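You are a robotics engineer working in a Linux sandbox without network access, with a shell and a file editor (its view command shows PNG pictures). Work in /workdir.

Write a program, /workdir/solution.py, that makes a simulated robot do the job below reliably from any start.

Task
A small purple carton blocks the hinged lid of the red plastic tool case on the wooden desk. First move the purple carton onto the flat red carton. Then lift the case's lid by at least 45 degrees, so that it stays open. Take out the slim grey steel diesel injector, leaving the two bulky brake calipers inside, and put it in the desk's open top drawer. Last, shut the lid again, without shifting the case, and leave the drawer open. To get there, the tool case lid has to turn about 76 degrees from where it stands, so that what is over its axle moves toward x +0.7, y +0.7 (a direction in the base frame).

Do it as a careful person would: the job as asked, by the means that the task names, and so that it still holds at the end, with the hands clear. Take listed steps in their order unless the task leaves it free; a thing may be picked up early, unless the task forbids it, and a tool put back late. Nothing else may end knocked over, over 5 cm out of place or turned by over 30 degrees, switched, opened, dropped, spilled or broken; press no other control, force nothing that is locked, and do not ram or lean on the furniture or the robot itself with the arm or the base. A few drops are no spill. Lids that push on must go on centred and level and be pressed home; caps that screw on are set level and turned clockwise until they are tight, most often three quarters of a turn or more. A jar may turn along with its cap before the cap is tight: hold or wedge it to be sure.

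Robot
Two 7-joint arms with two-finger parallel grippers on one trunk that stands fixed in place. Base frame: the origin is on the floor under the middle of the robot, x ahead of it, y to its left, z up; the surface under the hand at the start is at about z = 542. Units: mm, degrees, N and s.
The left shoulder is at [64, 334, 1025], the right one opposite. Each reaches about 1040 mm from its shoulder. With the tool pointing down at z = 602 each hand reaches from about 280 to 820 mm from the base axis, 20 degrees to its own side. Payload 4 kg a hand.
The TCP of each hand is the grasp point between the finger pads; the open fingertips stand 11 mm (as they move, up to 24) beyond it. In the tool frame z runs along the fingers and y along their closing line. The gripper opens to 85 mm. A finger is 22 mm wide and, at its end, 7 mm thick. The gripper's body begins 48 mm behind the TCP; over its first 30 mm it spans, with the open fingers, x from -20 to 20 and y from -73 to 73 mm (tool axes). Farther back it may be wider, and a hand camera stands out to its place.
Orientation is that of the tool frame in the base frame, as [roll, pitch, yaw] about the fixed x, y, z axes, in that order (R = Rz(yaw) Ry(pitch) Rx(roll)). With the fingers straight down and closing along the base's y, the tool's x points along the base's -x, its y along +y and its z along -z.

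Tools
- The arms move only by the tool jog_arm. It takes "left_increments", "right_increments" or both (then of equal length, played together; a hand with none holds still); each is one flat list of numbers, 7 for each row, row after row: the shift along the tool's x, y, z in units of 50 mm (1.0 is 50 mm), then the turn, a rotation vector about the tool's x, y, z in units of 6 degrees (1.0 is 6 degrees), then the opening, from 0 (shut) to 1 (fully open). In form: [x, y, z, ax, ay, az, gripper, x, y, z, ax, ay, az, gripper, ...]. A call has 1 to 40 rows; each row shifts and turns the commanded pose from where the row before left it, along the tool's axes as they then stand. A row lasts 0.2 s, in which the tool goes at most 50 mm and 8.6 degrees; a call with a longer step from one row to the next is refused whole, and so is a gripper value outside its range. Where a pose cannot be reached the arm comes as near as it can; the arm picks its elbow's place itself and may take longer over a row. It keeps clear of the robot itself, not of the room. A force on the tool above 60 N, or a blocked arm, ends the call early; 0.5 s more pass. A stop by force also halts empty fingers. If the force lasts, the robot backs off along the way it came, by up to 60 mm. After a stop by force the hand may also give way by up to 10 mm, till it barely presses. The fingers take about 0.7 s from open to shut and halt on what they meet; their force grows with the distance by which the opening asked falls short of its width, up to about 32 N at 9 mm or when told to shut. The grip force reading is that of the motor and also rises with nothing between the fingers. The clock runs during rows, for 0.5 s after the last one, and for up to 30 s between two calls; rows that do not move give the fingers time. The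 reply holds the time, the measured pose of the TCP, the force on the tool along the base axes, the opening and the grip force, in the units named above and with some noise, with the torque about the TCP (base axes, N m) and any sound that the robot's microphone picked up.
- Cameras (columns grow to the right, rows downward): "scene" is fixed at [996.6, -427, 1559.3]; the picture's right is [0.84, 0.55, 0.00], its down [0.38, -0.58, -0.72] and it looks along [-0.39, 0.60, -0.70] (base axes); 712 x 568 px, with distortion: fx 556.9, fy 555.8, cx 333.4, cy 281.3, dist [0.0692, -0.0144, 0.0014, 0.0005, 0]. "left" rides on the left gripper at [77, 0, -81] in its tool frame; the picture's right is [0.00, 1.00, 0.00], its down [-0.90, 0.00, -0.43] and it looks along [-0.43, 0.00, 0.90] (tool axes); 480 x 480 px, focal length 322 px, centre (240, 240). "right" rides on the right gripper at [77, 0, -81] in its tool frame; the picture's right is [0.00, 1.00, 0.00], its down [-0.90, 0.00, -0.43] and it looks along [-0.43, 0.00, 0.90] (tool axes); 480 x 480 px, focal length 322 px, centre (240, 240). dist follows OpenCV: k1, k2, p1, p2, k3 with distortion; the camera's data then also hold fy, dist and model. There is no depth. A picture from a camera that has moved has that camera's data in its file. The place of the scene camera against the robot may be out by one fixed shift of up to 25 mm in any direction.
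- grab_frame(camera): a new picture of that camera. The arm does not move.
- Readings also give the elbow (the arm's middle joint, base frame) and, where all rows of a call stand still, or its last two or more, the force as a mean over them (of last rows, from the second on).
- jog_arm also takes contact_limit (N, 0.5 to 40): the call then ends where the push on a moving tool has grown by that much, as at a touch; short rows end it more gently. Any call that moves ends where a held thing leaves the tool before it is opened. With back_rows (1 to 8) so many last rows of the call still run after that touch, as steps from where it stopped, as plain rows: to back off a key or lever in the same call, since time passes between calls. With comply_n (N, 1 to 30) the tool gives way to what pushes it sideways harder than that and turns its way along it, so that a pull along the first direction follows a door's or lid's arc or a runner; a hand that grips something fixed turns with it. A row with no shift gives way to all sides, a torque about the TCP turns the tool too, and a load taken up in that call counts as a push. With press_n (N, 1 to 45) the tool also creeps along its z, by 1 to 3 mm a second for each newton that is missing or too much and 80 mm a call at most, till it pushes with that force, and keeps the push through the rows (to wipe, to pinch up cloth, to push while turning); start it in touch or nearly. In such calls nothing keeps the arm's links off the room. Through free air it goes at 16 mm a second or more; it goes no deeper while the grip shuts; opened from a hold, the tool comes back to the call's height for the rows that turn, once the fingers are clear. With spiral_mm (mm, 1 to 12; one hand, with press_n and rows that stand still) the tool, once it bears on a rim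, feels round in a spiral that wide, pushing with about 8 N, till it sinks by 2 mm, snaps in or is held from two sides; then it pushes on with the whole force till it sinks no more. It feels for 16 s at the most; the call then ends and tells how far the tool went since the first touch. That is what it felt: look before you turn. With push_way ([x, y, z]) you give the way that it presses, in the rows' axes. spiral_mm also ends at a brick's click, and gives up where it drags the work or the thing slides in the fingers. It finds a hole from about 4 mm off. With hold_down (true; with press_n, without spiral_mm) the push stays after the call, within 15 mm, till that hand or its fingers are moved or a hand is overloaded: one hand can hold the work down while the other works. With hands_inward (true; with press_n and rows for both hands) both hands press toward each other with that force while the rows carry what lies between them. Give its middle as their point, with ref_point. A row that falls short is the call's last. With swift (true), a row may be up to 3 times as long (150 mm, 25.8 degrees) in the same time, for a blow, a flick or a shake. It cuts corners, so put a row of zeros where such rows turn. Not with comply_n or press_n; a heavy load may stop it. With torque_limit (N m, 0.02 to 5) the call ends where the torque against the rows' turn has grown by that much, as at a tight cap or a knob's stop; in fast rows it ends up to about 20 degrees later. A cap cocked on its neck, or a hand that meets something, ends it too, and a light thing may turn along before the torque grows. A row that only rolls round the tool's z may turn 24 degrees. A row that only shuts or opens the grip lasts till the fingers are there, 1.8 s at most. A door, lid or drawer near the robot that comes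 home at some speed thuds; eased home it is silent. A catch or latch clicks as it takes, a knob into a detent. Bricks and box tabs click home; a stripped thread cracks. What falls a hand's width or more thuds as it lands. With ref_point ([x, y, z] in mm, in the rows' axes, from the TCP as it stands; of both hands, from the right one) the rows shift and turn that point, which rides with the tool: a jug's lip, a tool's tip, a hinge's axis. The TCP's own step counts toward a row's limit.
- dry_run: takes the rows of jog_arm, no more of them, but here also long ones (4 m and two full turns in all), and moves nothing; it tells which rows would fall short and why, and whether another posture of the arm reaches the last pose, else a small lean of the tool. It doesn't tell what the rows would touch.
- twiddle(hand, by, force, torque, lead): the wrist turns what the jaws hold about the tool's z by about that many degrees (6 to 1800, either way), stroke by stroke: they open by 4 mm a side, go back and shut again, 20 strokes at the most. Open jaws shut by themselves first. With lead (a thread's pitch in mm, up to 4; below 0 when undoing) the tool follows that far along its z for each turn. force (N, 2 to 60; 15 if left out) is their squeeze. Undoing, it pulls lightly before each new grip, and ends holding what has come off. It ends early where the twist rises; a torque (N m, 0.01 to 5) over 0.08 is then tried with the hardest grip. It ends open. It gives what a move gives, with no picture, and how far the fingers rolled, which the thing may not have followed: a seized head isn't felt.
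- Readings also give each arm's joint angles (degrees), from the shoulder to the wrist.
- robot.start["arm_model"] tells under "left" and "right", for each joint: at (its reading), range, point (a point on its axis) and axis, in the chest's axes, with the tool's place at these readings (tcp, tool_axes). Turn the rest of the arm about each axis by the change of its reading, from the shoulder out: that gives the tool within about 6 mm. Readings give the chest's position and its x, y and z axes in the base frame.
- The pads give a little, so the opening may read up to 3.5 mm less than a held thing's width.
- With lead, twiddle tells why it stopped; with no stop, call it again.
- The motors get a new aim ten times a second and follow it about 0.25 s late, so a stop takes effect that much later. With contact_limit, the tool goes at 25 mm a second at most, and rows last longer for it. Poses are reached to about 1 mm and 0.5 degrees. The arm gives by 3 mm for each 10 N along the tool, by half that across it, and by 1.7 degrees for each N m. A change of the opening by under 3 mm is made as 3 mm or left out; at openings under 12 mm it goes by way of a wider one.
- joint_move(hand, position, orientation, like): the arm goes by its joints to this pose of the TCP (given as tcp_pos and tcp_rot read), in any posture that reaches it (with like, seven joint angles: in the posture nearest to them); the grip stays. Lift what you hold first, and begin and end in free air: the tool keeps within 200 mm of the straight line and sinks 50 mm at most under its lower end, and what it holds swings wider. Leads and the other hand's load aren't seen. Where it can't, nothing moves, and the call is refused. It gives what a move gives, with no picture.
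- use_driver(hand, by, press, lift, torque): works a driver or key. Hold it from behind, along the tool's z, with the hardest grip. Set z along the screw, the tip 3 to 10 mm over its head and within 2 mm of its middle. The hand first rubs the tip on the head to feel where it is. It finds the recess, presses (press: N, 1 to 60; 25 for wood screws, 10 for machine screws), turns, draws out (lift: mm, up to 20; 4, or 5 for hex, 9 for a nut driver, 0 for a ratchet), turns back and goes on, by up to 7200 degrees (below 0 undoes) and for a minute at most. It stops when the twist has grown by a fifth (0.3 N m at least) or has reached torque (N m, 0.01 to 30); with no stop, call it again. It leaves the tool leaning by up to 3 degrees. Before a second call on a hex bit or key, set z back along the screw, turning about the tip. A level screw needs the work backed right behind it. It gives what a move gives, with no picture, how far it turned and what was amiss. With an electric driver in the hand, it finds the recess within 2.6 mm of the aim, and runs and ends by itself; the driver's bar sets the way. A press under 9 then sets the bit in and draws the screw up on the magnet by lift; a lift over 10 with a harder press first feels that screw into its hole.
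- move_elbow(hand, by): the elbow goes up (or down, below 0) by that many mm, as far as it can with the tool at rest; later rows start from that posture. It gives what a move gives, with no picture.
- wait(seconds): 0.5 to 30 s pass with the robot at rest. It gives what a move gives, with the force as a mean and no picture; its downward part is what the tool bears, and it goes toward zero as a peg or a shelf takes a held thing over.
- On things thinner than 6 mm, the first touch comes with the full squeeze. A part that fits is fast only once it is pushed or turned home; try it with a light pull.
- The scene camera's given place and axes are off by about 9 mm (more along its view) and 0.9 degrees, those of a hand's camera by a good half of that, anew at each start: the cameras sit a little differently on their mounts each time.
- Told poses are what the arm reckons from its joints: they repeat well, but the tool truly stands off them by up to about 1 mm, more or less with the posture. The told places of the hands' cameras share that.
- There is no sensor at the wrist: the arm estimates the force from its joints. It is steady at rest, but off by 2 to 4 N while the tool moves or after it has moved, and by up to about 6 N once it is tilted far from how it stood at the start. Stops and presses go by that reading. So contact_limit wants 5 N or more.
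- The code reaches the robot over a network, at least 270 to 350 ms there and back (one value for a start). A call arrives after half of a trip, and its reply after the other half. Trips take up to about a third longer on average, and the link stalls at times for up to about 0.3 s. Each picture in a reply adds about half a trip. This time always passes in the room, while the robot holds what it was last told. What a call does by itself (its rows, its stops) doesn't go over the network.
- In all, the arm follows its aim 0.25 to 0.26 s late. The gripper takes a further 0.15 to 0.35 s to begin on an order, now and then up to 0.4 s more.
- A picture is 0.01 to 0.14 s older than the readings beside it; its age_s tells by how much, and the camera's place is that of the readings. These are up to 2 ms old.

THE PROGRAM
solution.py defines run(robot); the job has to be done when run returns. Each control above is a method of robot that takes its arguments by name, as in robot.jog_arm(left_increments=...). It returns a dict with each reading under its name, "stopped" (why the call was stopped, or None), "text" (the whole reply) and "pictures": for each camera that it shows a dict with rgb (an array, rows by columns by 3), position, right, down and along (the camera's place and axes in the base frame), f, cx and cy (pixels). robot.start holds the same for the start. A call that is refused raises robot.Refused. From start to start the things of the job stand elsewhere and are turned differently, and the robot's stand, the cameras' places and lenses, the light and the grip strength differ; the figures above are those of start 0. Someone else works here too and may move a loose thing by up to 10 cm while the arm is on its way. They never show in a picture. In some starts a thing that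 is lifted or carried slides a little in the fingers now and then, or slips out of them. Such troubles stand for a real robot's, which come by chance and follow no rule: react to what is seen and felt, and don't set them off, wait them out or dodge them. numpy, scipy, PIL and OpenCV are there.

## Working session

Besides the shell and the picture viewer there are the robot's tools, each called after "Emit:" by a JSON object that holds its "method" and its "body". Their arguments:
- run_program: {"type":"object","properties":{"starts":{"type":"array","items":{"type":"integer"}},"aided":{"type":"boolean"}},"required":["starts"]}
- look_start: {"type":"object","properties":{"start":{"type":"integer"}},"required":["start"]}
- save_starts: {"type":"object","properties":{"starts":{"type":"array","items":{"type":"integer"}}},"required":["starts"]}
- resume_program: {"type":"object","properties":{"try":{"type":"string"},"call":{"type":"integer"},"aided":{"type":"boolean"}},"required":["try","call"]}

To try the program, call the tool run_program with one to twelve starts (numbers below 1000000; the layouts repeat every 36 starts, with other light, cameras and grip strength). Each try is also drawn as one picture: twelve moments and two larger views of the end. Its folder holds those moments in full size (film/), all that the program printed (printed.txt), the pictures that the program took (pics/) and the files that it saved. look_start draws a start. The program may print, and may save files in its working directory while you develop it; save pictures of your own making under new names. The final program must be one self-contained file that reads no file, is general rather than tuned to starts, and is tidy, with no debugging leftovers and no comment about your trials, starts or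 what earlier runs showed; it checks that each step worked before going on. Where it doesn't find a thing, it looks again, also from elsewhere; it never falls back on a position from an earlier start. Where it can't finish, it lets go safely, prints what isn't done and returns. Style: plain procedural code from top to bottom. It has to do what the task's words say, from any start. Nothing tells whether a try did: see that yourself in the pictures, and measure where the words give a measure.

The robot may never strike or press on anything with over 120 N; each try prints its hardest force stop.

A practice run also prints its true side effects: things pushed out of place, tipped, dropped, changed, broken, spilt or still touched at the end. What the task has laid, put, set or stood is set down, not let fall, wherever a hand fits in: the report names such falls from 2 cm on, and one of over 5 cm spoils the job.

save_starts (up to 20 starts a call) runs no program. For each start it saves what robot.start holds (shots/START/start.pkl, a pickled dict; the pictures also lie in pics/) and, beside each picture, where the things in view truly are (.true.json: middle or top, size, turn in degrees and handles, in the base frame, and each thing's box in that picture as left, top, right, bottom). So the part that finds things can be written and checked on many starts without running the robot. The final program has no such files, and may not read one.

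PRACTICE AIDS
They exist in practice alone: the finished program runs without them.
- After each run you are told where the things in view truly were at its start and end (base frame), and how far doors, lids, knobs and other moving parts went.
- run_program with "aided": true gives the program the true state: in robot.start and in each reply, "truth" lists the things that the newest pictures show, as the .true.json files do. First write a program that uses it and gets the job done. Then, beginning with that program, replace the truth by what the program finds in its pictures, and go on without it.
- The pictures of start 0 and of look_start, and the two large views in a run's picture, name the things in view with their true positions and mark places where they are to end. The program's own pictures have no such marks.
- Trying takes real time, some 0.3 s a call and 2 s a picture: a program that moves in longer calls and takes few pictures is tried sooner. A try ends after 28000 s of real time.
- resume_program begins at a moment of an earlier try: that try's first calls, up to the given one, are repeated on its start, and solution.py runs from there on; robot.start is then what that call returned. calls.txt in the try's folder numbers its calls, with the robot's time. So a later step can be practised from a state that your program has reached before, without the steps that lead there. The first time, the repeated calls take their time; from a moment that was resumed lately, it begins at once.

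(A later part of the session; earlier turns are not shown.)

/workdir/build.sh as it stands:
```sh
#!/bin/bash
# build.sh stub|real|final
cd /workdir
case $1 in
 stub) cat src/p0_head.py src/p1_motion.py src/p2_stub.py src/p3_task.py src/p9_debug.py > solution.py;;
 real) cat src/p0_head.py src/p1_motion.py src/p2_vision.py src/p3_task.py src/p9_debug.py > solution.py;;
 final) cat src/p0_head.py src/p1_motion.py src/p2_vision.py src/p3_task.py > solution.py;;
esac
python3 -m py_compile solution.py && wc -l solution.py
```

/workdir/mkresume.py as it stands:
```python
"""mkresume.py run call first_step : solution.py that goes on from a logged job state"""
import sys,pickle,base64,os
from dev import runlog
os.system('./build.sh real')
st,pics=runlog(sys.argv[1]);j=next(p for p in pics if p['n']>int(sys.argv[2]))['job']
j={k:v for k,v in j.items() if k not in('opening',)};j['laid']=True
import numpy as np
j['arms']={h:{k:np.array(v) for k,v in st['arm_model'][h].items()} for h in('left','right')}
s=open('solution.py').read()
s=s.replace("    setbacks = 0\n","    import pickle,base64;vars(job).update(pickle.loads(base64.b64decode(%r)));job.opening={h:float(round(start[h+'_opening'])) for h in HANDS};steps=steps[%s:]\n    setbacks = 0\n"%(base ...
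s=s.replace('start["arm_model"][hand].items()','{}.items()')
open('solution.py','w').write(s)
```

```bash
cd /workdir && cat src/p2_vision.py; cat src/p9_debug.py
```

```text
# ---------------------------------------------------------------- pictures

def mounted(pose, mount):
    """A camera's told pose, corrected by a shift and a turn in its own axes."""
    return placed(pose, mount[:3]), pose[1] @ turn(mount[3:], 1.0)


def project(view, points, pose=None):
    """The pixels of those points that lie in front of the camera."""
    ahead = local(pose or view.pose, points)
    ahead = ahead[ahead[:, 2] > 20.0]
    return view.centre + view.focal * ahead[:, :2] / ahead[:, 2:]


def on_level(view, mask, height):
    """Where the rays through a mask's pixels come down to a height."""
    rays = view.rays[mask] @ view.pose[1].T
    return view.pose[0] + rays * (height - view.pose[0][2]) / np.minimum(rays[:, 2:], -0.05)


def disc(radius):
    return cv2.getStructuringElement(cv2.MORPH_ELLIPSE, (2 * int(radius) + 1,) * 2)


def grown(mask, radius):
    return cv2.dilate(mask.astype(np.uint8), disc(radius)) > 0


def blobs(mask, least):
    """The connected parts of a mask with at least so many pixels, the largest first."""
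    solid = cv2.morphologyEx(mask.astype(np.uint8), cv2.MORPH_OPEN, disc(1))
    _, labels, stats, _ = cv2.connectedComponentsWithStats(solid)
    areas = stats[1:, cv2.CC_STAT_AREA]
    return [labels == 1 + index for index in np.argsort(-areas) if areas[index] >= least]


def filled(view, pixels):
    mask = np.zeros(view.rays.shape[:2], np.uint8)
    if len(pixels):
        cv2.fillConvexPoly(mask, cv2.convexHull(np.round(pixels).astype(np.int32)), 1)
    return mask > 0


def silhouette(view, *shapes):
    """The mask of the pixels covered by convex shapes, each given as points."""
    return np.any([filled(view, project(view, points)) for points in shapes], 0)


def colour_cast(rgb, fingers):
    """The camera's cast, from the grey fingers."""
    value = rgb.max(2)
    grey = rgb[~grown(~fingers, 20) & (value > 25) & (value < 235) & (rgb.min(2) > 0.65 * value)]
    return np.median(grey / grey.mean(1, keepdims=True), 0) if len(grey) > 500 else np.ones(3, np.float32)


def make_view(job, hand, shot):
    """A hand camera's picture, sorted into masks by colour; `hidden` is what the fingers cover."""
    rgb = cv2.GaussianBlur(shot["rgb"].astype(np.float32), (0, 0), 0.7)
    shape = rgb.shape[:2]
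    told = np.array(shot["position"], float), np.column_stack([shot["right"], shot["down"], shot["along"]])
    view = SimpleNamespace(told=told, pose=mounted(told, job.mounts.get(hand, np.zeros(6))),
                           focal=shot["f"], centre=np.array([shot["cx"], shot["cy"]]) - 0.5)
    rays = np.dstack([*(np.indices(shape)[::-1] - view.centre[:, None, None]), np.full(shape, view.focal)])
    view.rays = rays / np.linalg.norm(rays, axis=2, keepdims=True)

    view.hidden = np.zeros(shape, bool)
    centres, radii = hand_balls(round(job.now[hand + "_opening"]))
    for centre, radius in zip(local(view.pose, placed(pose_now(job, hand), centres)), radii):
        if centre[2] > radius:
            view.hidden |= centre @ centre - (view.rays @ centre) ** 2 < (radius + 5.0) ** 2

    if hand not in job.casts:
        job.casts[hand] = colour_cast(rgb, view.hidden)
    view.rgb = np.minimum(rgb / job.casts[hand], 255 / job.casts[hand].max())
    hue, saturation, value = cv2.split(cv2.cvtColor(view.rgb, cv2.COLOR_RGB2HSV))
    hue, chroma = wrapped(hue), saturation * value
    view.hidden &= grown(chroma < 45, 3)
    view.red = (hue > -25) & (hue < 11) & ((saturation > 0.4) | (chroma > 45)) & (value > 25)
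    view.brown = (hue >= 11) & (hue < 26) & (saturation > 0.5) & (value > 15)
    view.wood = (hue >= 26) & (hue < 65) & (saturation > 0.25) & (value > 0.5 * np.percentile(value, 95))
    view.glare = (saturation < 0.25) & (value > 0.9 * np.percentile(value, 95))
    view.pale = (saturation < 0.35) & (value > 0.6 * np.percentile(value, 95)) & ~view.wood & ~view.red
    tinted = (hue > -118) & (hue < -30) & ((saturation > 0.35) | (chroma > 35)) & (value > 20) & ~view.hidden
    purple = [part for part in blobs(tinted, 60) if (part & (hue < -70) & (value > 50)).sum() > 40]
    view.purple = filled(view, np.argwhere(np.any(purple, 0))[:, ::-1])
    return view


def picture(job, hand):
    return make_view(job, hand, job.robot.grab_frame(camera=hand)["pictures"][hand])


# ---------------------------------------------------------------- fitting outlines

def clue(view, inside, outside, unknown=False):
    """+1 where a pixel shows the thing, -1 where it shows something behind it, else 0."""
    return (inside.astype(np.float32) - outside) * ~(view.hidden | unknown)


def enclosed(sums, pixels):
    """The sum of a clue within the convex outline of the pixels, from its running sums along the rows."""
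    if len(pixels) < 3:
        return 0.0
    hull = pixels[cv2.convexHull(pixels.astype(np.float32), returnPoints=False)[:, 0]]
    top = hull[:, 1].argmin()
    hull = np.vstack([hull[top:], hull[:top + 1]])
    bottom = hull[:, 1].argmax()
    levels = np.clip(hull[:, 1], 0, len(sums) - 1)
    levels = np.sort(np.r_[levels, np.ceil(levels[0]):levels[bottom]])
    rows = (levels[1:] + levels[:-1]) / 2
    right, left = (map_coordinates(sums, [rows, np.interp(rows, side[:, 1], side[:, 0]) - 0.5], order=1, mode="nearest")
                   for side in (hull[:bottom + 1], hull[bottom:][::-1]))
    return np.diff(levels) @ (right - left)


def fit(clues, outlines, guesses, doubt=lambda numbers: 0.0, tries=3):
    """The numbers whose outlines, one for each clue, enclose the most: first by area, then by the edges alone."""
    def loss(numbers, sums):
        return (doubt(numbers) - sum(map(enclosed, sums, outlines(numbers)))) / 100

    settings = {"eps": 0.01, "ftol": 1e-9, "maxiter": 80}
    for maps in (clues, [one * (grown(one > 0, 5) & grown(one < 0, 5)) for one in clues]):
        sums = [cv2.GaussianBlur(one, (0, 0), 1.0).cumsum(1, dtype=float) for one in maps]
        guesses = sorted(guesses, key=lambda guess: loss(np.array(guess, float), sums))[:tries]
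        results = [minimize(loss, guess, (sums,), "L-BFGS-B", options=settings) for guess in guesses]
        guesses = [min(results, key=lambda result: result.fun).x]
    return guesses[0]


def agreement(view, hints, *shapes):
    """From 0 to 1: how well the shapes' silhouette matches a clue, within it and just around it."""
    mask = silhouette(view, *shapes)
    around = grown(mask, 2 + min(np.sqrt(mask.sum()) / 6, 15)) & ~mask
    hits, misses = hints[mask].clip(0).sum(), (-hints[mask]).clip(0).sum() + hints[around].clip(0).sum()
    return hits / max(hits + misses, mask.sum() / 6, 1)


def corners(box, count=2):
    """A box's corners, or a lattice of more points through it."""
    return placed(box, box[2] * (np.indices((count,) * 3).reshape(3, -1).T * 2 / (count - 1) - 1))


def level_pose(numbers, height):
    return np.array([numbers[0], numbers[1], height]), turn(UP, numbers[2])


@cache
def shell_points(bottom):
    """Points on one half of the case, with its rounded corners and edges."""
    points, straight = [], (CASE_DEPTH / 2 - CASE_CORNER, CASE_HALF_WIDTH - CASE_CORNER, 0)
    for quarter, sweep, bend in product(range(4), range(0, 91, 18), (None, 0, 30, 60, 90)):
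        outward = turn(UP, 90 * quarter + sweep)[:, 0]
        middle = np.sign(turn(UP, 90 * quarter + 45)[:, 0]) * straight
        inset, drop = (0, abs(bottom)) if bend is None else CASE_FILLET * (1 - turn(UP, bend)[:2, 0])
        points.append(middle + (CASE_CORNER - inset) * outward + (-CASE_DEPTH / 2, 0, bottom - drop * np.sign(bottom)))
    return np.array(points)


def case_halves(case, angle):
    tray = placed(case, shell_points(DESK_TOP - HINGE_HEIGHT))
    return tray, placed(lid_pose(case, angle), shell_points(LID_THICKNESS))


# ---------------------------------------------------------------- seeing the desk and the case

def desk_points(desk):
    return corners(box_in(desk, (0, -DESK_WIDTH, DESK_TOP - DESK_THICKNESS), (DESK_DEPTH, 0, DESK_TOP)), 7)


def see_desk(job, views):
    """The desk's frame, or None. What the views leave open stays as it was known."""
    def outlines(numbers):
        return [project(view, desk_points(level_pose(numbers, 0.0))) for view in views]

    def doubt(numbers):
        return np.sum((numbers[:2] - job.desk[0][:2]) ** 2) if job.desk else 0.0

    clues = [clue(view, view.wood, ~view.wood, view.red | view.purple | view.glare) for view in views]
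    guesses = [(*job.desk[0][:2], bearing(job.desk[1][:, 0]))] if job.desk else []
    for view in views:
        for blob, yaw in product(blobs(view.wood, 1000)[:2], range(-90, 91, 15)):
            spread = on_level(view, blob, DESK_TOP) @ turn(UP, yaw)
            corner = turn(UP, yaw) @ (spread[:, 0].min(), spread[:, 1].max(), 0)
            guesses.append((corner[0], corner[1], yaw))
    if not guesses:
        return None
    desk = level_pose(fit(clues, outlines, guesses, doubt), 0.0)
    return desk if max(agreement(view, one, desk_points(desk)) for view, one in zip(views, clues)) > 0.55 else None


def see_drawer(job, views):
    """How far the drawer stands out, or None."""
    def points(out):
        low, high = (-out - 20, DRAWER_RIGHT - 8, DRAWER_FLOOR), (0, DRAWER_LEFT + 8, DRAWER_FRONT_TOP)
        return corners(box_in(job.desk, low, high))

    clues = [clue(view, view.brown, ~view.brown, view.red | view.wood) for view in views]
    guesses = np.arange(100.0, 400.0, 10.0)[:, None]
    out, = fit(clues, lambda numbers: [project(view, points(*numbers)) for view in views], guesses)
    return out if max(agreement(view, one, points(out)) for view, one in zip(views, clues)) > 0.55 else None


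def case_clue(view):
    return clue(view, view.red, ~view.red, grown(view.purple, 3))


def see_case(job, views):
    """The frame of the shut case, or None."""
    def halves(numbers):
        return np.vstack(case_halves(level_pose(numbers, HINGE_HEIGHT), 0.0))

    clues, yaw = [case_clue(view) for view in views], bearing(job.desk[1][:, 0])
    guesses = [(*placed(job.desk, (x, y, 0))[:2], yaw) for x, y in product(range(250, 520, 40), range(-950, -140, 40))]
    numbers = fit(clues, lambda numbers: [project(view, halves(numbers)) for view in views], guesses)
    match = max(agreement(view, one, halves(numbers)) for view, one in zip(views, clues))
    return level_pose(numbers, HINGE_HEIGHT) if match > 0.7 else None


def fit_mount(job, hand, views):
    """Fit the camera's mount and the case's place to views of the case. True if they all match."""
    def outlines(numbers):
        halves = case_halves(level_pose(numbers, HINGE_HEIGHT), job.lid)
        return [project(view, half, mounted(view.told, numbers[3:] * MOUNT_PLAY)) for half in halves for view in views]

    clues = [case_clue(view) for view in views]
    guess = np.r_[job.case[0][:2], bearing(job.case[1][:, 0]), np.zeros(6)]
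    numbers = fit(2 * clues, outlines, [guess], lambda numbers: 10 * numbers[3:] @ numbers[3:])
    case, mount = level_pose(numbers, HINGE_HEIGHT), numbers[3:] * MOUNT_PLAY
    for view, one in zip(views, clues):
        view.pose = mounted(view.told, mount)
        if agreement(view, one, *case_halves(case, job.lid)) < (0.65 if job.lid else 0.85):
            return False
    job.case, job.mounts[hand] = case, mount
    return True


def see_lid(job, view):
    """The lid's angle, or None."""
    def lid(numbers):
        return case_halves(job.case, numbers[0])[1]

    hints = case_clue(view) * ~silhouette(view, case_halves(job.case, 0.0)[0])
    numbers = fit([hints], lambda numbers: [project(view, lid(numbers))], [[angle] for angle in range(0, 120, 3)])
    return max(numbers[0], 0.0) if agreement(view, hints, lid(numbers)) > 0.6 else None


# ---------------------------------------------------------------- seeing loose things

def over_desk(job, point):
    x, y, _ = local(job.desk, point)
    return 5 < x < DESK_DEPTH and -DESK_WIDTH < y < -5


def see_carton(job, view, hints, half, floor):
    """How well the best box of this half size on this floor matches a clue, and the box if it does so well enough."""
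    def box(numbers):
        return *level_pose(numbers, floor + half[2]), half

    middles = [on_level(view, part, floor + half[2]).mean(0) for part in blobs(hints > 0, 100)[:8]]
    guesses = [(*middle[:2], yaw) for middle in middles if over_desk(job, middle) for yaw in range(0, 180, 20)]
    if not guesses:
        return 0.0, None
    found = box(fit([hints], lambda numbers: [project(view, corners(box(numbers)))], guesses))
    match = agreement(view, hints, corners(found)) * over_desk(job, found[0])
    return (match, found) if match > 0.6 else (0.0, None)


def purple_floors(job, view):
    """The heights on which the purple carton may stand, to judge by where it shows."""
    floors = [DESK_TOP]
    lid = box_in(job.case, (-CASE_DEPTH, -CASE_HALF_WIDTH, 0), (0, CASE_HALF_WIDTH, LID_THICKNESS))
    for support in (job.red, lid):
        top = top_of(support)[2]
        middle = on_level(view, view.purple, top + 0.7 * PURPLE_SIZE[2]).mean(0)
        beyond = np.max(np.abs(local(support, middle))[:2] - support[2][:2])
        if beyond < 0:
            return [top]
        if beyond < PURPLE_SIZE[0] / 2 and support is job.red:
            floors += [(top + DESK_TOP) / 2, top]
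    return floors


def see_purple(job, view, near=None):
    """The purple carton, on the lid, the red carton or the desk, or None. `near` tells how it stands."""
    if view.purple.sum() < 300:
        return None
    lying, on_end = PURPLE_SIZE / 2, PURPLE_SIZE[::-1] / 2
    results = []
    for floor, half in [(foot_of(near)[2], near[2])] if near else product(purple_floors(job, view), (lying, on_end)):
        spread = on_level(view, view.purple, floor + 2 * half[2])
        printed_sides = silhouette(view, np.vstack([spread, spread - 1.6 * half[2] * UP]))
        match, box = see_carton(job, view, clue(view, view.purple, ~(printed_sides | view.pale)), half, floor)
        results.append((match * (1.0 if half is lying else 0.9), box))
    return max(results, key=lambda result: result[0])[1]


def red_clue(job, view):
    covered = silhouette(view, corners(handle_box(job.case)), *case_halves(job.case, job.lid)) | view.purple
    on_desk = silhouette(view, desk_points(job.desk), desk_points(job.desk) + RED_SIZE[2] * UP)
    taped = ~grown(~grown(view.red | view.purple, 14), 14)
    return clue(view, view.red & on_desk, view.wood & ~taped | ~on_desk, grown(covered, 4))


def see_red(job, view):
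    """The flat red carton, or None."""
    return see_carton(job, view, red_clue(job, view), RED_SIZE / 2, DESK_TOP)[1]


def red_in_place(job, view):
    """Whether what shows of the red carton past the held purple one fits the place where it was last seen."""
    hints, mask = red_clue(job, view), silhouette(view, corners(job.red))
    misses = (hints[~grown(~mask, 8)] < 0).sum() + (hints[~grown(mask, 8)] > 0).sum()
    return misses < 0.05 * mask.sum() + (hints[mask] > 0).sum() / 2


def case_opening(job, view):
    within_rim = box_in(job.case, (7 - CASE_DEPTH, 7 - CASE_HALF_WIDTH, 0), (-7, CASE_HALF_WIDTH - 7, 0))
    return silhouette(view, corners(within_rim, 5))


def see_calipers(job, view):
    """Boxes around the two bulky dark things in the open case."""
    def parts(numbers):
        return [box_in(level_pose(numbers, CASE_FLOOR), *part) for part in CALIPER_PARTS]

    def outlines(numbers):
        return [project(view, np.vstack([corners(part) for part in parts(numbers)]))]

    opening, yaw, boxes = case_opening(job, view), bearing(job.case[1][:, 0]), []
    guesses = [(*placed(job.case, (x, y, 0))[:2], yaw + swing)
               for x, y, swing in product(range(-200, -49, 25), range(-100, 101, 25), range(0, 180, 45))]
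    grey = view.rgb[..., 0] < 1.5 * view.rgb[..., 1] + 4
    hints = clue(view, grey, ~grey / 2, ~opening)
    for _ in range(2):
        numbers = fit([hints], outlines, guesses, tries=6)
        hints[filled(view, *outlines(numbers))] = -0.5
        boxes += parts(numbers)
    return boxes


def drawer_at(job, view, height):
    """The mask of the drawer's inside at this height, as far as it shows past the rim and the desk."""
    level, rim = (corners(box_in(job.desk, (-job.drawer_out, DRAWER_RIGHT, z), (150, DRAWER_LEFT, z)), 5)
                  for z in (height, DRAWER_RIM))
    return silhouette(view, level) & ~grown(~silhouette(view, rim) | silhouette(view, desk_points(job.desk)), 5)


def dull_clue(job, view, floor):
    """Positive for small things that have less colour than the floor around them, which lies at this height."""
    chroma = cv2.GaussianBlur(view.rgb[..., 0] - view.rgb[..., 2], (0, 0), 0.8)
    if floor == CASE_FLOOR:
        clear = case_opening(job, view)
    elif floor == DESK_TOP:
        clear = silhouette(view, desk_points(job.desk)) & ~silhouette(view, *case_halves(job.case, job.lid))
    else:
        clear = drawer_at(job, view, DRAWER_FLOOR + 20)
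        chroma *= drawer_at(job, view, DRAWER_RIM)
    width = int(45.0 * view.focal / max(view.pose[0][2] - floor - 40.0, 80.0))
    ground = cv2.morphologyEx(chroma, cv2.MORPH_CLOSE, np.ones((width | 1,) * 2, np.uint8))
    return np.clip(2.75 - 5 * chroma / np.maximum(ground, 1), -1, 1) * (clear & (ground > 10) & ~view.hidden)


def see_clutter(job, view):
    """Points of the drawer's floor that are covered by things."""
    coloured = (view.rgb[..., 1] > view.rgb[..., 0]) & drawer_at(job, view, DRAWER_FLOOR + 20)
    return on_level(view, (dull_clue(job, view, DRAWER_FLOOR) > 0.3) | coloured, DRAWER_FLOOR)


def clutter_mask(job, view):
    """The pixels at and around what lay in the drawer from the first."""
    rows, columns = view.hidden.shape
    counts = np.histogram2d(*project(view, job.clutter).T[::-1], (np.arange(rows + 1), np.arange(columns + 1)))[0]
    return grown(counts > 0, 4)


def injector_clue(job, view, floor):
    """The clue to the injector on one of the floors: in the case, on the desk or in the drawer."""
    hints = dull_clue(job, view, floor)
    others = job.calipers if floor == CASE_FLOOR else [handle_box(job.case), job.red, job.purple]
    hints[grown(silhouette(view, *map(corners, others)), 4) & (hints > 0)] = 0.0
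    for part in blobs(hints > 0, 30):
        (red, green, blue), ground = view.rgb[part].mean(0), view.rgb[grown(part, 8) & ~grown(part, 2)].mean(0)
        shadow = blue * ground[0] < red * (ground[2] + 0.03 * ground[0])
        if shadow or green > 1.3 * red or (floor == DESK_TOP and red > 0.85 * ground[0]):
            hints[part] = -1.0
    hints[hints == 0] = -0.2
    if floor == DRAWER_FLOOR:
        hints[clutter_mask(job, view) & (hints > 0)] = 0.0
    return hints


def injector_box(numbers, floor):
    """The injector resting on the floor, from its place, the bearing of its length and its tilt from upright."""
    axes = turn(UP, numbers[2]) @ turn(Y, numbers[3] - 90.0)
    height = max(along * abs(axes[2, 0]) + radius * abs(axes[2, 2]) for along, radius in INJECTOR_PROFILE)
    return np.array([numbers[0], numbers[1], floor + height]), axes, INJECTOR_SIZE / 2


@cache
def injector_points():
    return np.array([(sign * along, *(radius * turn(UP, angle)[:2, 0]))
                     for (along, radius), sign, angle in product(INJECTOR_PROFILE, (-1, 1), range(0, 360, 30))])


def see_injector(job, views, floor):
    """The injector, standing, lying or leaning on this floor, or None."""
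    def shape(numbers):
        return placed(injector_box(numbers, floor), injector_points())

    clues, guesses = [injector_clue(job, view, floor) for view in views], []
    stances = [(0, 0)] + list(product(range(0, 360, 20), (45, 70, 90)))
    for view, hints in zip(views, clues):
        for part, stance in product(blobs(hints > 0, 60)[:6], stances):
            middle = on_level(view, part, injector_box((0, 0, *stance), floor)[0][2]).mean(0)
            guesses.append((middle[0], middle[1], *stance))
    if not guesses:
        return None
    numbers = fit(clues, lambda numbers: [project(view, shape(numbers)) for view in views], guesses, tries=6)
    matches = [agreement(view, hints, shape(numbers)) for view, hints in zip(views, clues)]
    return injector_box(numbers, floor) if max(matches) > 0.7 and min(matches) > 0.45 else None


def floor_under(job, point):
    x, y, _ = local(job.case, point)
    if point[2] < DRAWER_RIM:
        return DRAWER_FLOOR
    return CASE_FLOOR if -CASE_DEPTH < x < 0 and abs(y) < CASE_HALF_WIDTH else DESK_TOP


def follow_injector(job, view, near):
    """The injector in a close view, if it is still turned as it was, or None."""
    def shape(shift):
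        return placed(near, injector_points()) + (*shift, 0)

    hints = injector_clue(job, view, floor_under(job, near[0]))
    shift = fit([hints], lambda shift: [project(view, shape(shift))], [(0, 0)], lambda shift: shift @ shift)
    return (near[0] + (*shift, 0), *near[1:]) if agreement(view, hints, shape(shift)) > 0.55 else None


def drawer_room(job):
    """Spots on the drawer's floor, each with its distance from the nearest wall or thing."""
    room = []
    for x, y in product(np.arange(40 - job.drawer_out, 0, 20), np.arange(DRAWER_RIGHT + 40, DRAWER_LEFT - 39, 20)):
        spot = placed(job.desk, (x, y, DRAWER_FLOOR))
        walls = min(x + job.drawer_out, y - DRAWER_RIGHT, DRAWER_LEFT - y)
        gaps = np.r_[np.linalg.norm(job.clutter - spot, axis=1), [walls] * 20]
        room.append((spot, np.sort(gaps)[19]))
    return sorted(room, key=lambda entry: -entry[1])[:40]




# ---- development wrapper
import sys as _sys, pickle as _pickle, time as _time
_run=run
_DROP=False
_pc=place_carton
def place_carton(job,plan,way):
    # practice only: let the carton go part way, to rehearse finding it again
    if _DROP and not hasattr(job,'laid'):
        job.laid=True
        rng=np.random.default_rng(int(abs(job.case[0][0])*1000));h=plan.hand
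        w=stepped(way.poses[:2],10.,3.);f=rng.uniform(.45,1.);p=w[int(f*(len(w)-1))]
        move(job,h,[p],step=25.);set_grip(job,h,WIDE);move(job,h,[shifted(p,40,50)],step=20.)
        print('LAID',f);return
    _pc(job,plan,way)
_tr={}
def _wrap(name,thing):
    f=globals()[name]
    def g(job,*a,**k):
        r=f(job,*a,**k);t=_tr.get(thing)
        if name=='see_lid': print('V lid',r and round(r,1),t and t['now'])
        elif name=='fit_mount': print('V mount',r,np.round(job.mounts.get(a[0],0),2),t and np.round(local(job.case,np.array(t['pivot'])),1))
        elif name=='see_drawer': print('V drawer',r and round(r),t and np.round(local(job.desk,np.array(t['top']))+[18,235,-542],1))
        else:
            x=''
            if r and 'injector' in name: x='case %s yaw %d tilt %d'%(local(job.case,r[0]).round(),wrapped(bearing(r[1][:,0])-bearing(job.case[1][:,0]),180),np.degrees(np.arccos(abs(r[1][2,0]))))
            if t and 'injector' in name: x+=' true %s yaw %d tilt %d'%(local(job.case,np.array(t['centre'])).round(),wrapped(t['yaw']+90-bearing(job.case[1][:,0]),180),t.get('tilt',0))
            if t and 'purple' in name: x='desk %s yaw %d true %s tilt %s half %s'%(local(job.desk,np.array(t['centre'])).round(),bearing(r[1][:,0]) if r else 0,t['yaw'],t.get('tilt'),r and r[2])
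            print('V',name,r and r[0].round(),'off',r and t and (r[0]-t['centre']).round(1),x)
        return r
    globals()[name]=g
for _a in (('see_lid','tool case lid'),('fit_mount','tool case lid'),('see_drawer','wooden desk top drawer'),('see_purple','box of stem seals'),('see_red','box of piston rings'),('see_injector','diesel injector'),('follow_injector','diesel injector')): _wrap(*_a)
class _Log:
    def __init__(s,r):
        s.r=r;s.start=r.start;s.Refused=r.Refused;s.n=0;s.last=r.start;s.pics=[];s.calls=[];s.t=_time.process_time()
    def __getattr__(s,name):
        f=getattr(s.r,name)
        def g(**kw):
            st=[];fr=_sys._getframe(1);job=None
            while fr and fr.f_code.co_name!='run':
                st.append('%s:%d'%(fr.f_code.co_name,fr.f_lineno));job=job or fr.f_locals.get('job');fr=fr.f_back
            s.n+=1
            try: r=f(**kw)
            except s.Refused as e:
                print(s.n,name,st[::-1],'REFUSED',e);raise
            tag='>'.join(x for x in st[::-1] if x.split(':')[0] not in('send_rows','move','picture','travel','<listcomp>'))
            if name=='grab_frame':
                p=dict(r['pictures'][kw['camera']]);p['png']=cv2.imencode('.png',p.pop('rgb'))[1]
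                p.update(hand=kw['camera'],n=s.n,tag=tag,truth=r.get('truth'),now={k:v for k,v in s.last.items() if k not in('pictures','truth','arm_model')},
                         job={k:(type(v)(v) if isinstance(v,(dict,set)) else v) for k,v in vars(job).items() if k not in('robot','now','arms')})
                _tr.clear();_tr.update({t['name']:t for t in r.get('truth') or [] if t['name']!='wooden desk top drawer' or 'top' in t})
                s.pics.append(p);print(s.n,'pic',kw['camera'],tag)
            else:
                h=kw.get('hand') or next((k.split('_')[0] for k in kw if k.endswith('_increments')),'right')
                ex=''
                q=np.array(r[h+'_joint angles'])
                if name=='joint_move': ex='dq %.1f'%np.abs(q-kw['like']).max()
                elif name=='jog_arm':
                    p,R=pose_now(job,h);qq=joints_now(job,h)
                    for row in np.reshape(kw[h+'_increments'],(-1,7)):
                        p=p+R@row[:3]*50;R=R@turn(row[3:6],6.);qq=solve(job,h,qq,(p,R)) if qq is not None else None
                    ex='err %.1f dq %s'%(np.linalg.norm(p-r[h+'_tcp_pos']),'-' if qq is None else '%.1f'%np.abs(q-qq).max())
                s.last=r
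                print(s.n,'t%.0f'%r['clock'],name[:3],h[0],tag,np.round(r[h+'_tcp_pos']).astype(int),'F',np.round(r[h+'_force'],1),'o',r[h+'_opening'],r[h+'_finger_force'],ex,*[l for l in r['text'].split('\n') if 'heard' in l],('STOP '+r['stopped']) if r['stopped'] else '')
            return r
        return g
def run(robot):
    L=_Log(robot)
    try: _run(L)
    finally:
        st={k:v for k,v in robot.start.items()}
        _pickle.dump((st,L.pics),open('log.pkl','wb'));print('cpu %.0f'%(_time.process_time()-L.t));print(' '*3000)
```

```bash
cd /workdir && export OMP_NUM_THREADS=1 && python3 mkresume.py 032_start305 93 3 && sed -n 66,76p runs/031_start305/calls.txt | cut -c1-200
```

```text
1491 solution.py
66 154.2 s grab_frame
67 158.1 s jog_arm
68 158.5 s grab_frame
69 160.6 s jog_arm
70 162.5 s jog_arm
71 164.4 s jog_arm
72 166.2 s jog_arm
73 167.7 s joint_move
74 169.6 s jog_arm
75 169.9 s grab_frame
76 173.6 s joint_move
```

Emit:
{"method": "resume_program", "body": {"try": "031_start305", "call": 72, "aided": true}}

```text
start 305: the program ran to its end; ended at 327 s after 61 calls; force stops 0; side effects: none; picture: runs/033_start305/film.png
truly, at the start (base frame, mm): box of stem seals middle [892.0, -41.0, 864.0], turned 47.0 degrees; box of piston rings middle [503.0, 218.0, 757.0], turned -41.0 degrees; tool case lid middle [791.0, 13.0, 830.0], turned to -0.0 degrees (shut 0.0, open 105.0); wooden desk top drawer top [531.0, 45.0, 542.0], turned -45.0 degrees; brake caliper middle [356.0, 454.0, 957.0], turned -45.0 degrees; can of copper grease middle [240.0, 549.0, 1249.0], turned -44.0 degrees
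truly, at the end (base frame, mm): box of stem seals middle [505.0, 221.0, 800.0], turned 48.0 degrees; box of piston rings middle [503.0, 218.0, 757.0], turned -41.0 degrees; tool case lid middle [791.0, 13.0, 830.0], turned to -0.0 degrees (shut 0.0, open 105.0); diesel injector middle [445.0, 35.0, 555.0], turned -96.0 degrees; wooden desk top drawer top [531.0, 45.0, 542.0], turned -45.0 degrees; can of copper grease middle [240.0, 549.0, 1249.0], turned -44.0 degrees
truly, parts that move: tool case lid turns from 0 (shut) to 105 (open) degrees: -0 at the start, -0 to 78 on the way, -0 at the end; second spray bottle trigger turns from 0 (shut) to 20 (open) degrees: -0 at the start, -0 to -0 on the way, -0 at the end; wooden desk top drawer slides from 0 (shut) to 332 (open) mm: 260 at the start, 260 to 260 on the way, 260 at the end; spray bottle trigger turns from 0 (shut) to 20 (open) degrees: -0 at the start, -0 to -0 on the way, -0 at the end
```

```bash
cd /workdir && cut -c1-230 runs/033_start305/printed.txt | head -60
```

```text
1 t168 joi r move_injector:1355>find_injector:1342>look_for_injector:1330>look_at:431>begin:408 [716 -64 968] F [-0.8  2.6 -0.1] o 55.1 0.1 dq 0.8 
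2 t170 jog r move_injector:1355>find_injector:1342>look_for_injector:1330>look_at:431>begin:412>set_grip:374 [716 -64 968] F [-0.8  2.5 -0.2] o 85.3 0.1 err 0.5 dq 0.1 
3 pic right move_injector:1355>find_injector:1342>look_for_injector:1330>look_at:432
4 t174 joi r move_injector:1355>find_injector:1342>look_for_injector:1334>look_at:431>begin:408 [703  76 990] F [-0.4  0.8 -0.6] o 85.3 0.1 dq 4.0 
5 t177 joi r move_injector:1355>find_injector:1342>look_for_injector:1334>look_at:431>begin:408 [632 -20 928] F [-0.5  2.3  0.1] o 85.3 0.0 dq 0.7 
6 pic right move_injector:1355>find_injector:1342>look_for_injector:1334>look_at:432
V see_injector [706. -30. 779.] off [ 1.9  0.2 -3.5] case [-216.   31.  -20.] yaw -2 tilt 40 true [-217.   32.  -16.] yaw -88 tilt 41
7 t183 joi r move_injector:1366>pick:1002>begin:408 [676 153 970] F [-2.6  2.1 -1.1] o 85.3 0.1 dq 2.6 
8 t186 joi r move_injector:1366>pick:1002>begin:408 [696 -39 923] F [-0.3  2.6 -0.4] o 85.3 0.0 dq 0.4 
9 t188 jog r move_injector:1366>pick:1002>begin:412>set_grip:374 [696 -40 924] F [-0.3  2.3 -0.4] o 39.5 0.3 err 0.6 dq 0.0 
10 t190 jog r move_injector:1366>pick:1003 [700 -35 859] F [-0.7  1.5 -0.7] o 39.5 0.1 err 0.3 dq 0.3 
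11 pic right move_injector:1366>pick:1004>check:997
V follow_injector [706. -29. 779.] off [ 1.6  0.7 -3.5] case [-216.   31.  -20.] yaw -2 tilt 40 true [-217.   32.  -16.] yaw -88 tilt 41
12 t194 jog r move_injector:1366>pick:1007 [704 -31 795] F [-0.8  0.9  1. ] o 39.5 0.0 err 0.4 dq 0.3 
13 pic right move_injector:1366>pick:1008>check:997
V follow_injector [707. -29. 779.] off [ 3.3  1.3 -3.5] case [-214.   31.  -20.] yaw -2 tilt 40 true [-217.   32.  -16.] yaw -88 tilt 41
14 t196 jog r move_injector:1366>pick:1009>set_grip:374 [704 -31 795] F [-1.2  1.1  0.9] o 25.2 24.9 err 0.3 dq 0.1 
15 t199 jog r move_injector:1366>pick:1011 [705 -32 882] F [-0.8  1.5 -3.4] o 25.2 25.0 err 1.4 dq 0.3 
16 t202 jog r move_injector:1367>carry:1023 [452  40 884] F [ 1.4  1.7 -3. ] o 25.2 25.1 err 1.0 dq 0.3 
17 t205 jog r move_injector:1367>carry:1023 [453  43 618] F [-0.3  0.8 -2.2] o 25.2 25.2 err 2.6 dq 1.6 
18 t211 jog r move_injector:1368>set_down:986>feel:368 [453  43 585] F [0.4 0.1 1.2] o 25.2 24.8 err 21.6 dq 3.0 STOP stopped in row 26 (right hand): the force on the tool changed by as much as was asked; the commanded pose now li
19 t213 jog r move_injector:1368>set_down:986>feel:368 [452  43 585] F [ 0.1 -0.1  1.3] o 25.2 25.0 err 54.8 dq 7.3 STOP stopped in row 4 (right hand): the force on the tool changed by as much as was asked; the commanded pose now 
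20 t214 jog r move_injector:1368>set_down:988>set_grip:374 [452  43 585] F [0.6 0.  1. ] o 44.7 0.0 err 0.2 dq 0.6 
21 t219 jog r move_injector:1369 [438  42 904] F [-0.3  1.3 -0.7] o 44.7 0.0 err 1.0 dq 1.7 
22 t221 joi r move_injector:1374>look_in_drawer:1325>look_at:431>begin:408 [468 -54 852] F [-0.2  1.4 -1.1] o 44.7 0.0 dq 3.2 
23 t224 joi r move_injector:1374>look_in_drawer:1325>look_at:431>begin:408 [400 -68 849] F [-1.   1.1  0. ] o 44.7 0.2 dq 3.5 
24 t226 jog r move_injector:1374>look_in_drawer:1325>look_at:431>begin:412>set_grip:374 [400 -68 849] F [-1.   1.1  0. ] o 84.8 0.2 err 0.4 dq 0.2 
25 pic right move_injector:1374>look_in_drawer:1325>look_at:432
V see_injector [444.  32. 566.] off [-0.9 -3.5 11. ] case [-356.  260. -233.] yaw -56 tilt 62 true [-353.  262. -244.] yaw -51 tilt 90
26 t230 joi r shut_lid:1252>measure_lid:953>look_at:431>begin:408 [442  70 972] F [-1.8  1.6 -1.2] o 84.8 0.1 dq 1.5 
27 t234 joi r shut_lid:1252>measure_lid:953>look_at:431>begin:408 [ 497   80 1101] F [-1.3  2.  -2. ] o 84.8 0.0 dq 0.8 
28 t238 joi r shut_lid:1252>measure_lid:953>look_at:431>begin:408 [ 481   -9 1116] F [-0.4  1.6 -0.1] o 84.8 0.0 dq 1.5 
29 pic right shut_lid:1252>measure_lid:953>look_at:432
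V lid 76.5 75.7
30 t243 joi r shut_lid:1255>lower_lid:1215>begin:408 [ 596  217 1183] F [-4.1  2.2 -1.5] o 84.8 0.1 dq 1.8 
31 t247 joi r shut_lid:1255>lower_lid:1215>begin:408 [ 814   28 1148] F [-1.6  3.3  0. ] o 84.8 0.0 dq 4.5 
32 t249 jog r shut_lid:1255>lower_lid:1216 [ 853   63 1110] F [-0.4  1.2 -1.7] o 84.8 0.1 err 1.2 dq 0.7 
33 t253 jog r shut_lid:1255>lower_lid:1217 [ 872   79 1092] F [-1.8  1.5  2.2] o 85.3 0.1 err 3.6 dq 0.6 
34 t255 jog r shut_lid:1255>lower_lid:1222 [ 819   26 1064] F [-0.3  0.6  2. ] o 85.5 0.1 err 2.7 dq 1.0 
35 t258 jog r shut_lid:1255>lower_lid:1222 [ 769  -23 1027] F [-0.7  2.1 -0.4] o 84.8 0.5 err 1.9 dq 0.9 
36 t260 jog r shut_lid:1255>lower_lid:1222 [736 -58 966] F [-1.7  3.4 -0.2] o 84.8 0.4 err 0.9 dq 5.6 
37 t263 jog r shut_lid:1255>lower_lid:1222 [716 -78 890] F [-1.2  3.5 -0.8] o 84.8 0.2 err 0.7 dq 1.0 
38 t266 jog r shut_lid:1255>lower_lid:1223 [714 -80 855] F [-1.5  1.8  1.1] o 84.8 0.0 err 1.3 dq 0.4 
39 t269 jog r shut_lid:1255>lower_lid:1224 [ 687 -104  913] F [-1.3  2.9 -2.2] o 84.8 0.1 err 0.7 dq 1.1 
40 t273 joi r shut_lid:1255>lower_lid:1225>measure_lid:953>look_at:431>begin:408 [ 634   12 1027] F [-0.2  1.5 -2.5] o 84.8 0.1 dq 0.8 
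41 t277 joi r shut_lid:1255>lower_lid:1225>measure_lid:953>look_at:431>begin:408 [ 481   -9 1116] F [ 1.3  1.5 -0.6] o 84.8 0.1 dq 2.2 
42 pic right shut_lid:1255>lower_lid:1225>measure_lid:953>look_at:432
V lid 1.6 2.4
43 t282 joi r shut_lid:1257>press_lid:1240>begin:408 [ 620  190 1104] F [-2.3  2.6 -1.8] o 84.8 0.1 dq 2.3 
44 t286 joi r shut_lid:1257>press_lid:1240>begin:408 [724 -55 944] F [-1.4  2.5 -1.1] o 84.8 0.2 dq 0.6 
45 t288 jog r shut_lid:1257>press_lid:1240>begin:412>set_grip:374 [724 -55 944] F [-1.3  2.5 -1.2] o 0.0 18.3 err 0.2 dq 0.1 
46 t290 jog r shut_lid:1257>press_lid:1241 [729 -50 891] F [-1.2  1.2 -1.4] o 0.0 18.1 err 0.7 dq 0.3 
47 t294 jog r shut_lid:1257>press_lid:1242>feel:368 [730 -50 874] F [-0.7  1.2  2.5] o 0.0 15.4 err 18.4 dq 2.2 STOP stopped in row 17 (right hand): the force on the tool changed by as much as was asked; the commanded pose now lie
48 t296 jog r shut_lid:1257>press_lid:1245 [729 -51 866] F [-7.1 -1.3 12. ] o 0.0 15.1 err 8.1 dq 1.1 heard: click 
49 t298 jog r shut_lid:1257>press_lid:1247 [725 -54 935] F [-0.3  0.6 -1. ] o 0.0 18.2 err 8.9 dq 0.8 
50 t302 joi r shut_lid:1258>measure_lid:953>look_at:431>begin:408 [ 619  190 1098] F [-2.3  2.  -0.1] o 0.0 18.5 dq 8.3 
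51 t306 joi r shut_lid:1258>measure_lid:953>look_at:431>begin:408 [ 481  -10 1115] F [ 0.   2.3 -0.1] o 0.0 18.1 dq 2.6 
52 t308 jog r shut_lid:1258>measure_lid:953>look_at:431>begin:412>set_grip:374 [ 482  -10 1115] F [-0.1  2.3 -0.2] o 85.3 0.2 err 0.3 dq 0.1 
53 pic right shut_lid:1258>measure_lid:953>look_at:432
V lid 0.0 -0.0
```

View /workdir/runs/033_start305/film.png

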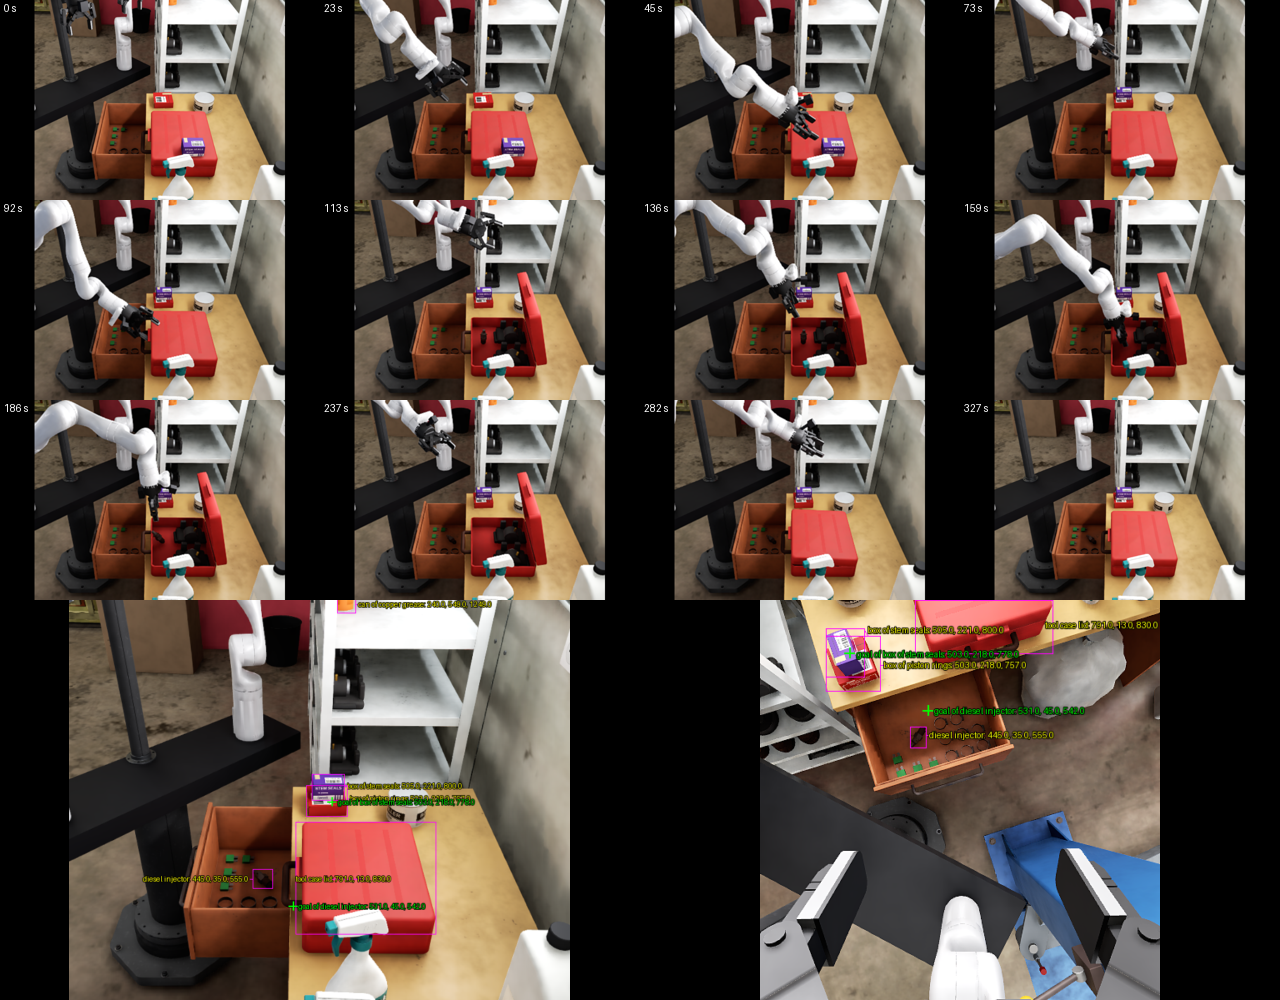

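```bash
cd /workdir && export OMP_NUM_THREADS=1 && python3 mkresume.py 032_start219 62 3 && sed -n 60,72p runs/029_start219/calls.txt | cut -c1-200
```

```text
1491 solution.py
60 155.2 s jog_arm
61 155.6 s grab_frame
62 159.6 s jog_arm
63 160.0 s grab_frame
64 162.2 s jog_arm
65 164.4 s jog_arm
66 166.3 s jog_arm
67 168.2 s jog_arm
68 170.3 s joint_move
69 172.2 s jog_arm
70 172.6 s grab_frame
71 177.7 s joint_move
72 182.1 s joint_move
```

Emit:
{"method": "resume_program", "body": {"try": "029_start219", "call": 67, "aided": true}}

```text
start 219: the program ran to its end; ended at 331 s after 58 calls; force stops 0; side effects: none; picture: runs/034_start219/film.png
truly, at the start (base frame, mm): box of stem seals middle [885.0, 22.0, 864.0], turned 15.0 degrees; box of piston rings middle [611.0, 106.0, 757.0], turned -149.0 degrees; tool case lid middle [875.0, -15.0, 830.0], turned to -0.0 degrees (shut 0.0, open 105.0); wooden desk top drawer top [531.0, 45.0, 542.0], turned -45.0 degrees; brake caliper middle [356.0, 454.0, 957.0], turned -45.0 degrees; can of copper grease middle [240.0, 549.0, 1249.0], turned -44.0 degrees
truly, at the end (base frame, mm): box of stem seals middle [611.0, 107.0, 800.0], turned 16.0 degrees; box of piston rings middle [611.0, 106.0, 757.0], turned -149.0 degrees; tool case lid middle [875.0, -15.0, 830.0], turned to -0.0 degrees (shut 0.0, open 105.0); diesel injector middle [451.0, 63.0, 555.0], turned 178.0 degrees; wooden desk top drawer top [531.0, 45.0, 542.0], turned -45.0 degrees; can of copper grease middle [240.0, 549.0, 1249.0], turned -44.0 degrees; can of copper grease middle [176.0, 612.0, 1249.0], turned -43.0 degrees
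truly, parts that move: tool case lid turns from 0 (shut) to 105 (open) degrees: -0 at the start, -0 to 78.2 on the way, -0 at the end; second spray bottle trigger turns from 0 (shut) to 20 (open) degrees: -0 at the start, -0 to -0 on the way, -0 at the end; wooden desk top drawer slides from 0 (shut) to 332 (open) mm: 260 at the start, 260 to 260 on the way, 260 at the end; spray bottle trigger turns from 0 (shut) to 20 (open) degrees: -0 at the start, -0 to -0 on the way, -0 at the end
```

```bash
cd /workdir && cut -c1-200 runs/034_start219/printed.txt | head -36
```

```text
1 t170 joi r move_injector:1355>find_injector:1342>look_for_injector:1330>look_at:431>begin:408 [800 -90 968] F [ 1.  -0.3 -2.1] o 54.7 0.1 dq 0.9 
2 t172 jog r move_injector:1355>find_injector:1342>look_for_injector:1330>look_at:431>begin:412>set_grip:374 [800 -90 968] F [ 1.1 -0.3 -2.2] o 84.7 0.1 err 0.4 dq 0.1 
3 pic right move_injector:1355>find_injector:1342>look_for_injector:1330>look_at:432
4 t178 joi r move_injector:1355>find_injector:1342>look_for_injector:1334>look_at:431>begin:408 [ 786 -146  934] F [ 0.6 -2.  -1.6] o 84.7 0.1 dq 1.6 
5 t182 joi r move_injector:1355>find_injector:1342>look_for_injector:1334>look_at:431>begin:408 [716 -42 928] F [ 0.7 -1.4 -1.3] o 84.7 0.1 dq 1.4 
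6 pic right move_injector:1355>find_injector:1342>look_for_injector:1334>look_at:432
V see_injector [792. -56. 779.] off [ 1.6  1.1 -3. ] case [-215.   29.  -20.] yaw -3 tilt 41 true [-217.   29.  -17.] yaw 85 tilt 43
7 t188 joi r move_injector:1366>pick:1002>begin:408 [ 775 -132  919] F [ 0.4 -0.4 -0.9] o 84.7 0.1 dq 0.8 
8 t193 joi r move_injector:1366>pick:1002>begin:408 [771 -75 920] F [ 1.3 -0.4 -2.3] o 84.7 0.0 dq 0.5 
9 t195 jog r move_injector:1366>pick:1002>begin:412>set_grip:374 [771 -75 921] F [ 0.9 -0.7 -1.9] o 40.3 0.2 err 0.8 dq 0.8 
10 t196 jog r move_injector:1366>pick:1003 [779 -66 857] F [ 1.  -0.8 -0.7] o 40.3 0.2 err 0.9 dq 0.3 
11 pic right move_injector:1366>pick:1004>check:997
V follow_injector [793. -56. 779.] off [ 2.6  1.4 -3. ] case [-214.   28.  -20.] yaw -3 tilt 41 true [-217.   29.  -17.] yaw 85 tilt 43
12 t201 jog r move_injector:1366>pick:1007 [789 -58 795] F [ 1.5 -0.8 -0.2] o 40.3 0.1 err 0.3 dq 0.4 
13 pic right move_injector:1366>pick:1008>check:997
V follow_injector [793. -56. 779.] off [ 2.9  0.8 -3. ] case [-214.   28.  -20.] yaw -3 tilt 41 true [-217.   29.  -17.] yaw 85 tilt 43
14 t203 jog r move_injector:1366>pick:1009>set_grip:374 [789 -58 795] F [ 1.2 -0.6 -0.6] o 25.2 22.1 err 0.5 dq 0.2 
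15 t206 jog r move_injector:1366>pick:1011 [788 -59 884] F [ 1.8 -0.7 -3.4] o 25.2 22.3 err 0.5 dq 0.3 
16 t210 jog r move_injector:1367>carry:1023 [457  62 881] F [ 0.8 -1.4 -2.5] o 25.2 21.6 err 2.2 dq 0.8 
17 t213 jog r move_injector:1367>carry:1023 [458  62 618] F [ 2.   0.  -2.5] o 25.2 21.8 err 1.1 dq 1.4 
18 t220 jog r move_injector:1368>set_down:986>feel:368 [458  63 580] F [ 1.9  0.1 -3. ] o 25.2 21.7 err 17.1 dq 2.7 STOP stopped in row 29 (right hand): the force on the tool changed by as much as was
19 t221 jog r move_injector:1368>set_down:986>feel:368 [459  63 579] F [ 2.2  0.  -2.8] o 25.2 22.0 err 53.6 dq 7.0 STOP stopped in row 4 (right hand): the force on the tool changed by as much as was 
20 t223 jog r move_injector:1368>set_down:988>set_grip:374 [459  63 579] F [ 2.4  0.  -1.3] o 44.9 0.0 err 0.3 dq 0.0 
21 t228 jog r move_injector:1369 [456  46 902] F [ 1.5 -0.6 -2.3] o 44.9 0.1 err 1.2 dq 0.6 
22 t232 joi r move_injector:1374>look_in_drawer:1325>look_at:431>begin:408 [428 -27 828] F [ 1.6 -0.6 -1.1] o 44.9 0.0 dq 4.8 
23 t236 joi r move_injector:1374>look_in_drawer:1325>look_at:431>begin:408 [396 -64 849] F [ 2.1  0.  -1.4] o 44.9 0.1 dq 2.5 
24 t238 jog r move_injector:1374>look_in_drawer:1325>look_at:431>begin:412>set_grip:374 [395 -63 849] F [ 2.4 -0.8 -1.3] o 84.7 0.2 err 1.1 dq 2.6 
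25 pic right move_injector:1374>look_in_drawer:1325>look_at:432
V see_injector [449.  57. 575.] off [-1.9 -6.4 19.9] case [-379.  350. -224.] yaw 49 tilt 44 true [-373.  353. -244.] yaw 43 tilt 90
26 t242 joi r shut_lid:1252>measure_lid:953>look_at:431>begin:408 [471  40 957] F [ 2.  -0.7 -2.6] o 84.7 0.0 dq 1.1 
27 t246 joi r shut_lid:1252>measure_lid:953>look_at:431>begin:408 [ 550   42 1075] F [ 3.  -1.1 -2. ] o 84.7 0.0 dq 0.3 
28 t249 joi r shut_lid:1252>measure_lid:953>look_at:431>begin:408 [ 565  -30 1116] F [ 2.8  0.1 -1.5] o 84.7 0.0 dq 0.8 
29 pic right shut_lid:1252>measure_lid:953>look_at:432
V lid 76.6 75.9
30 t257 joi r shut_lid:1255>lower_lid:1215>begin:408 [ 879   10 1141] F [ 1.4 -1.2 -1. ] o 84.7 0.1 dq 7.4 
31 t259 jog r shut_lid:1255>lower_lid:1216 [ 931   32 1112] F [ 1.2 -1.3 -1.7] o 84.7 0.2 err 0.5 dq 0.7 
```

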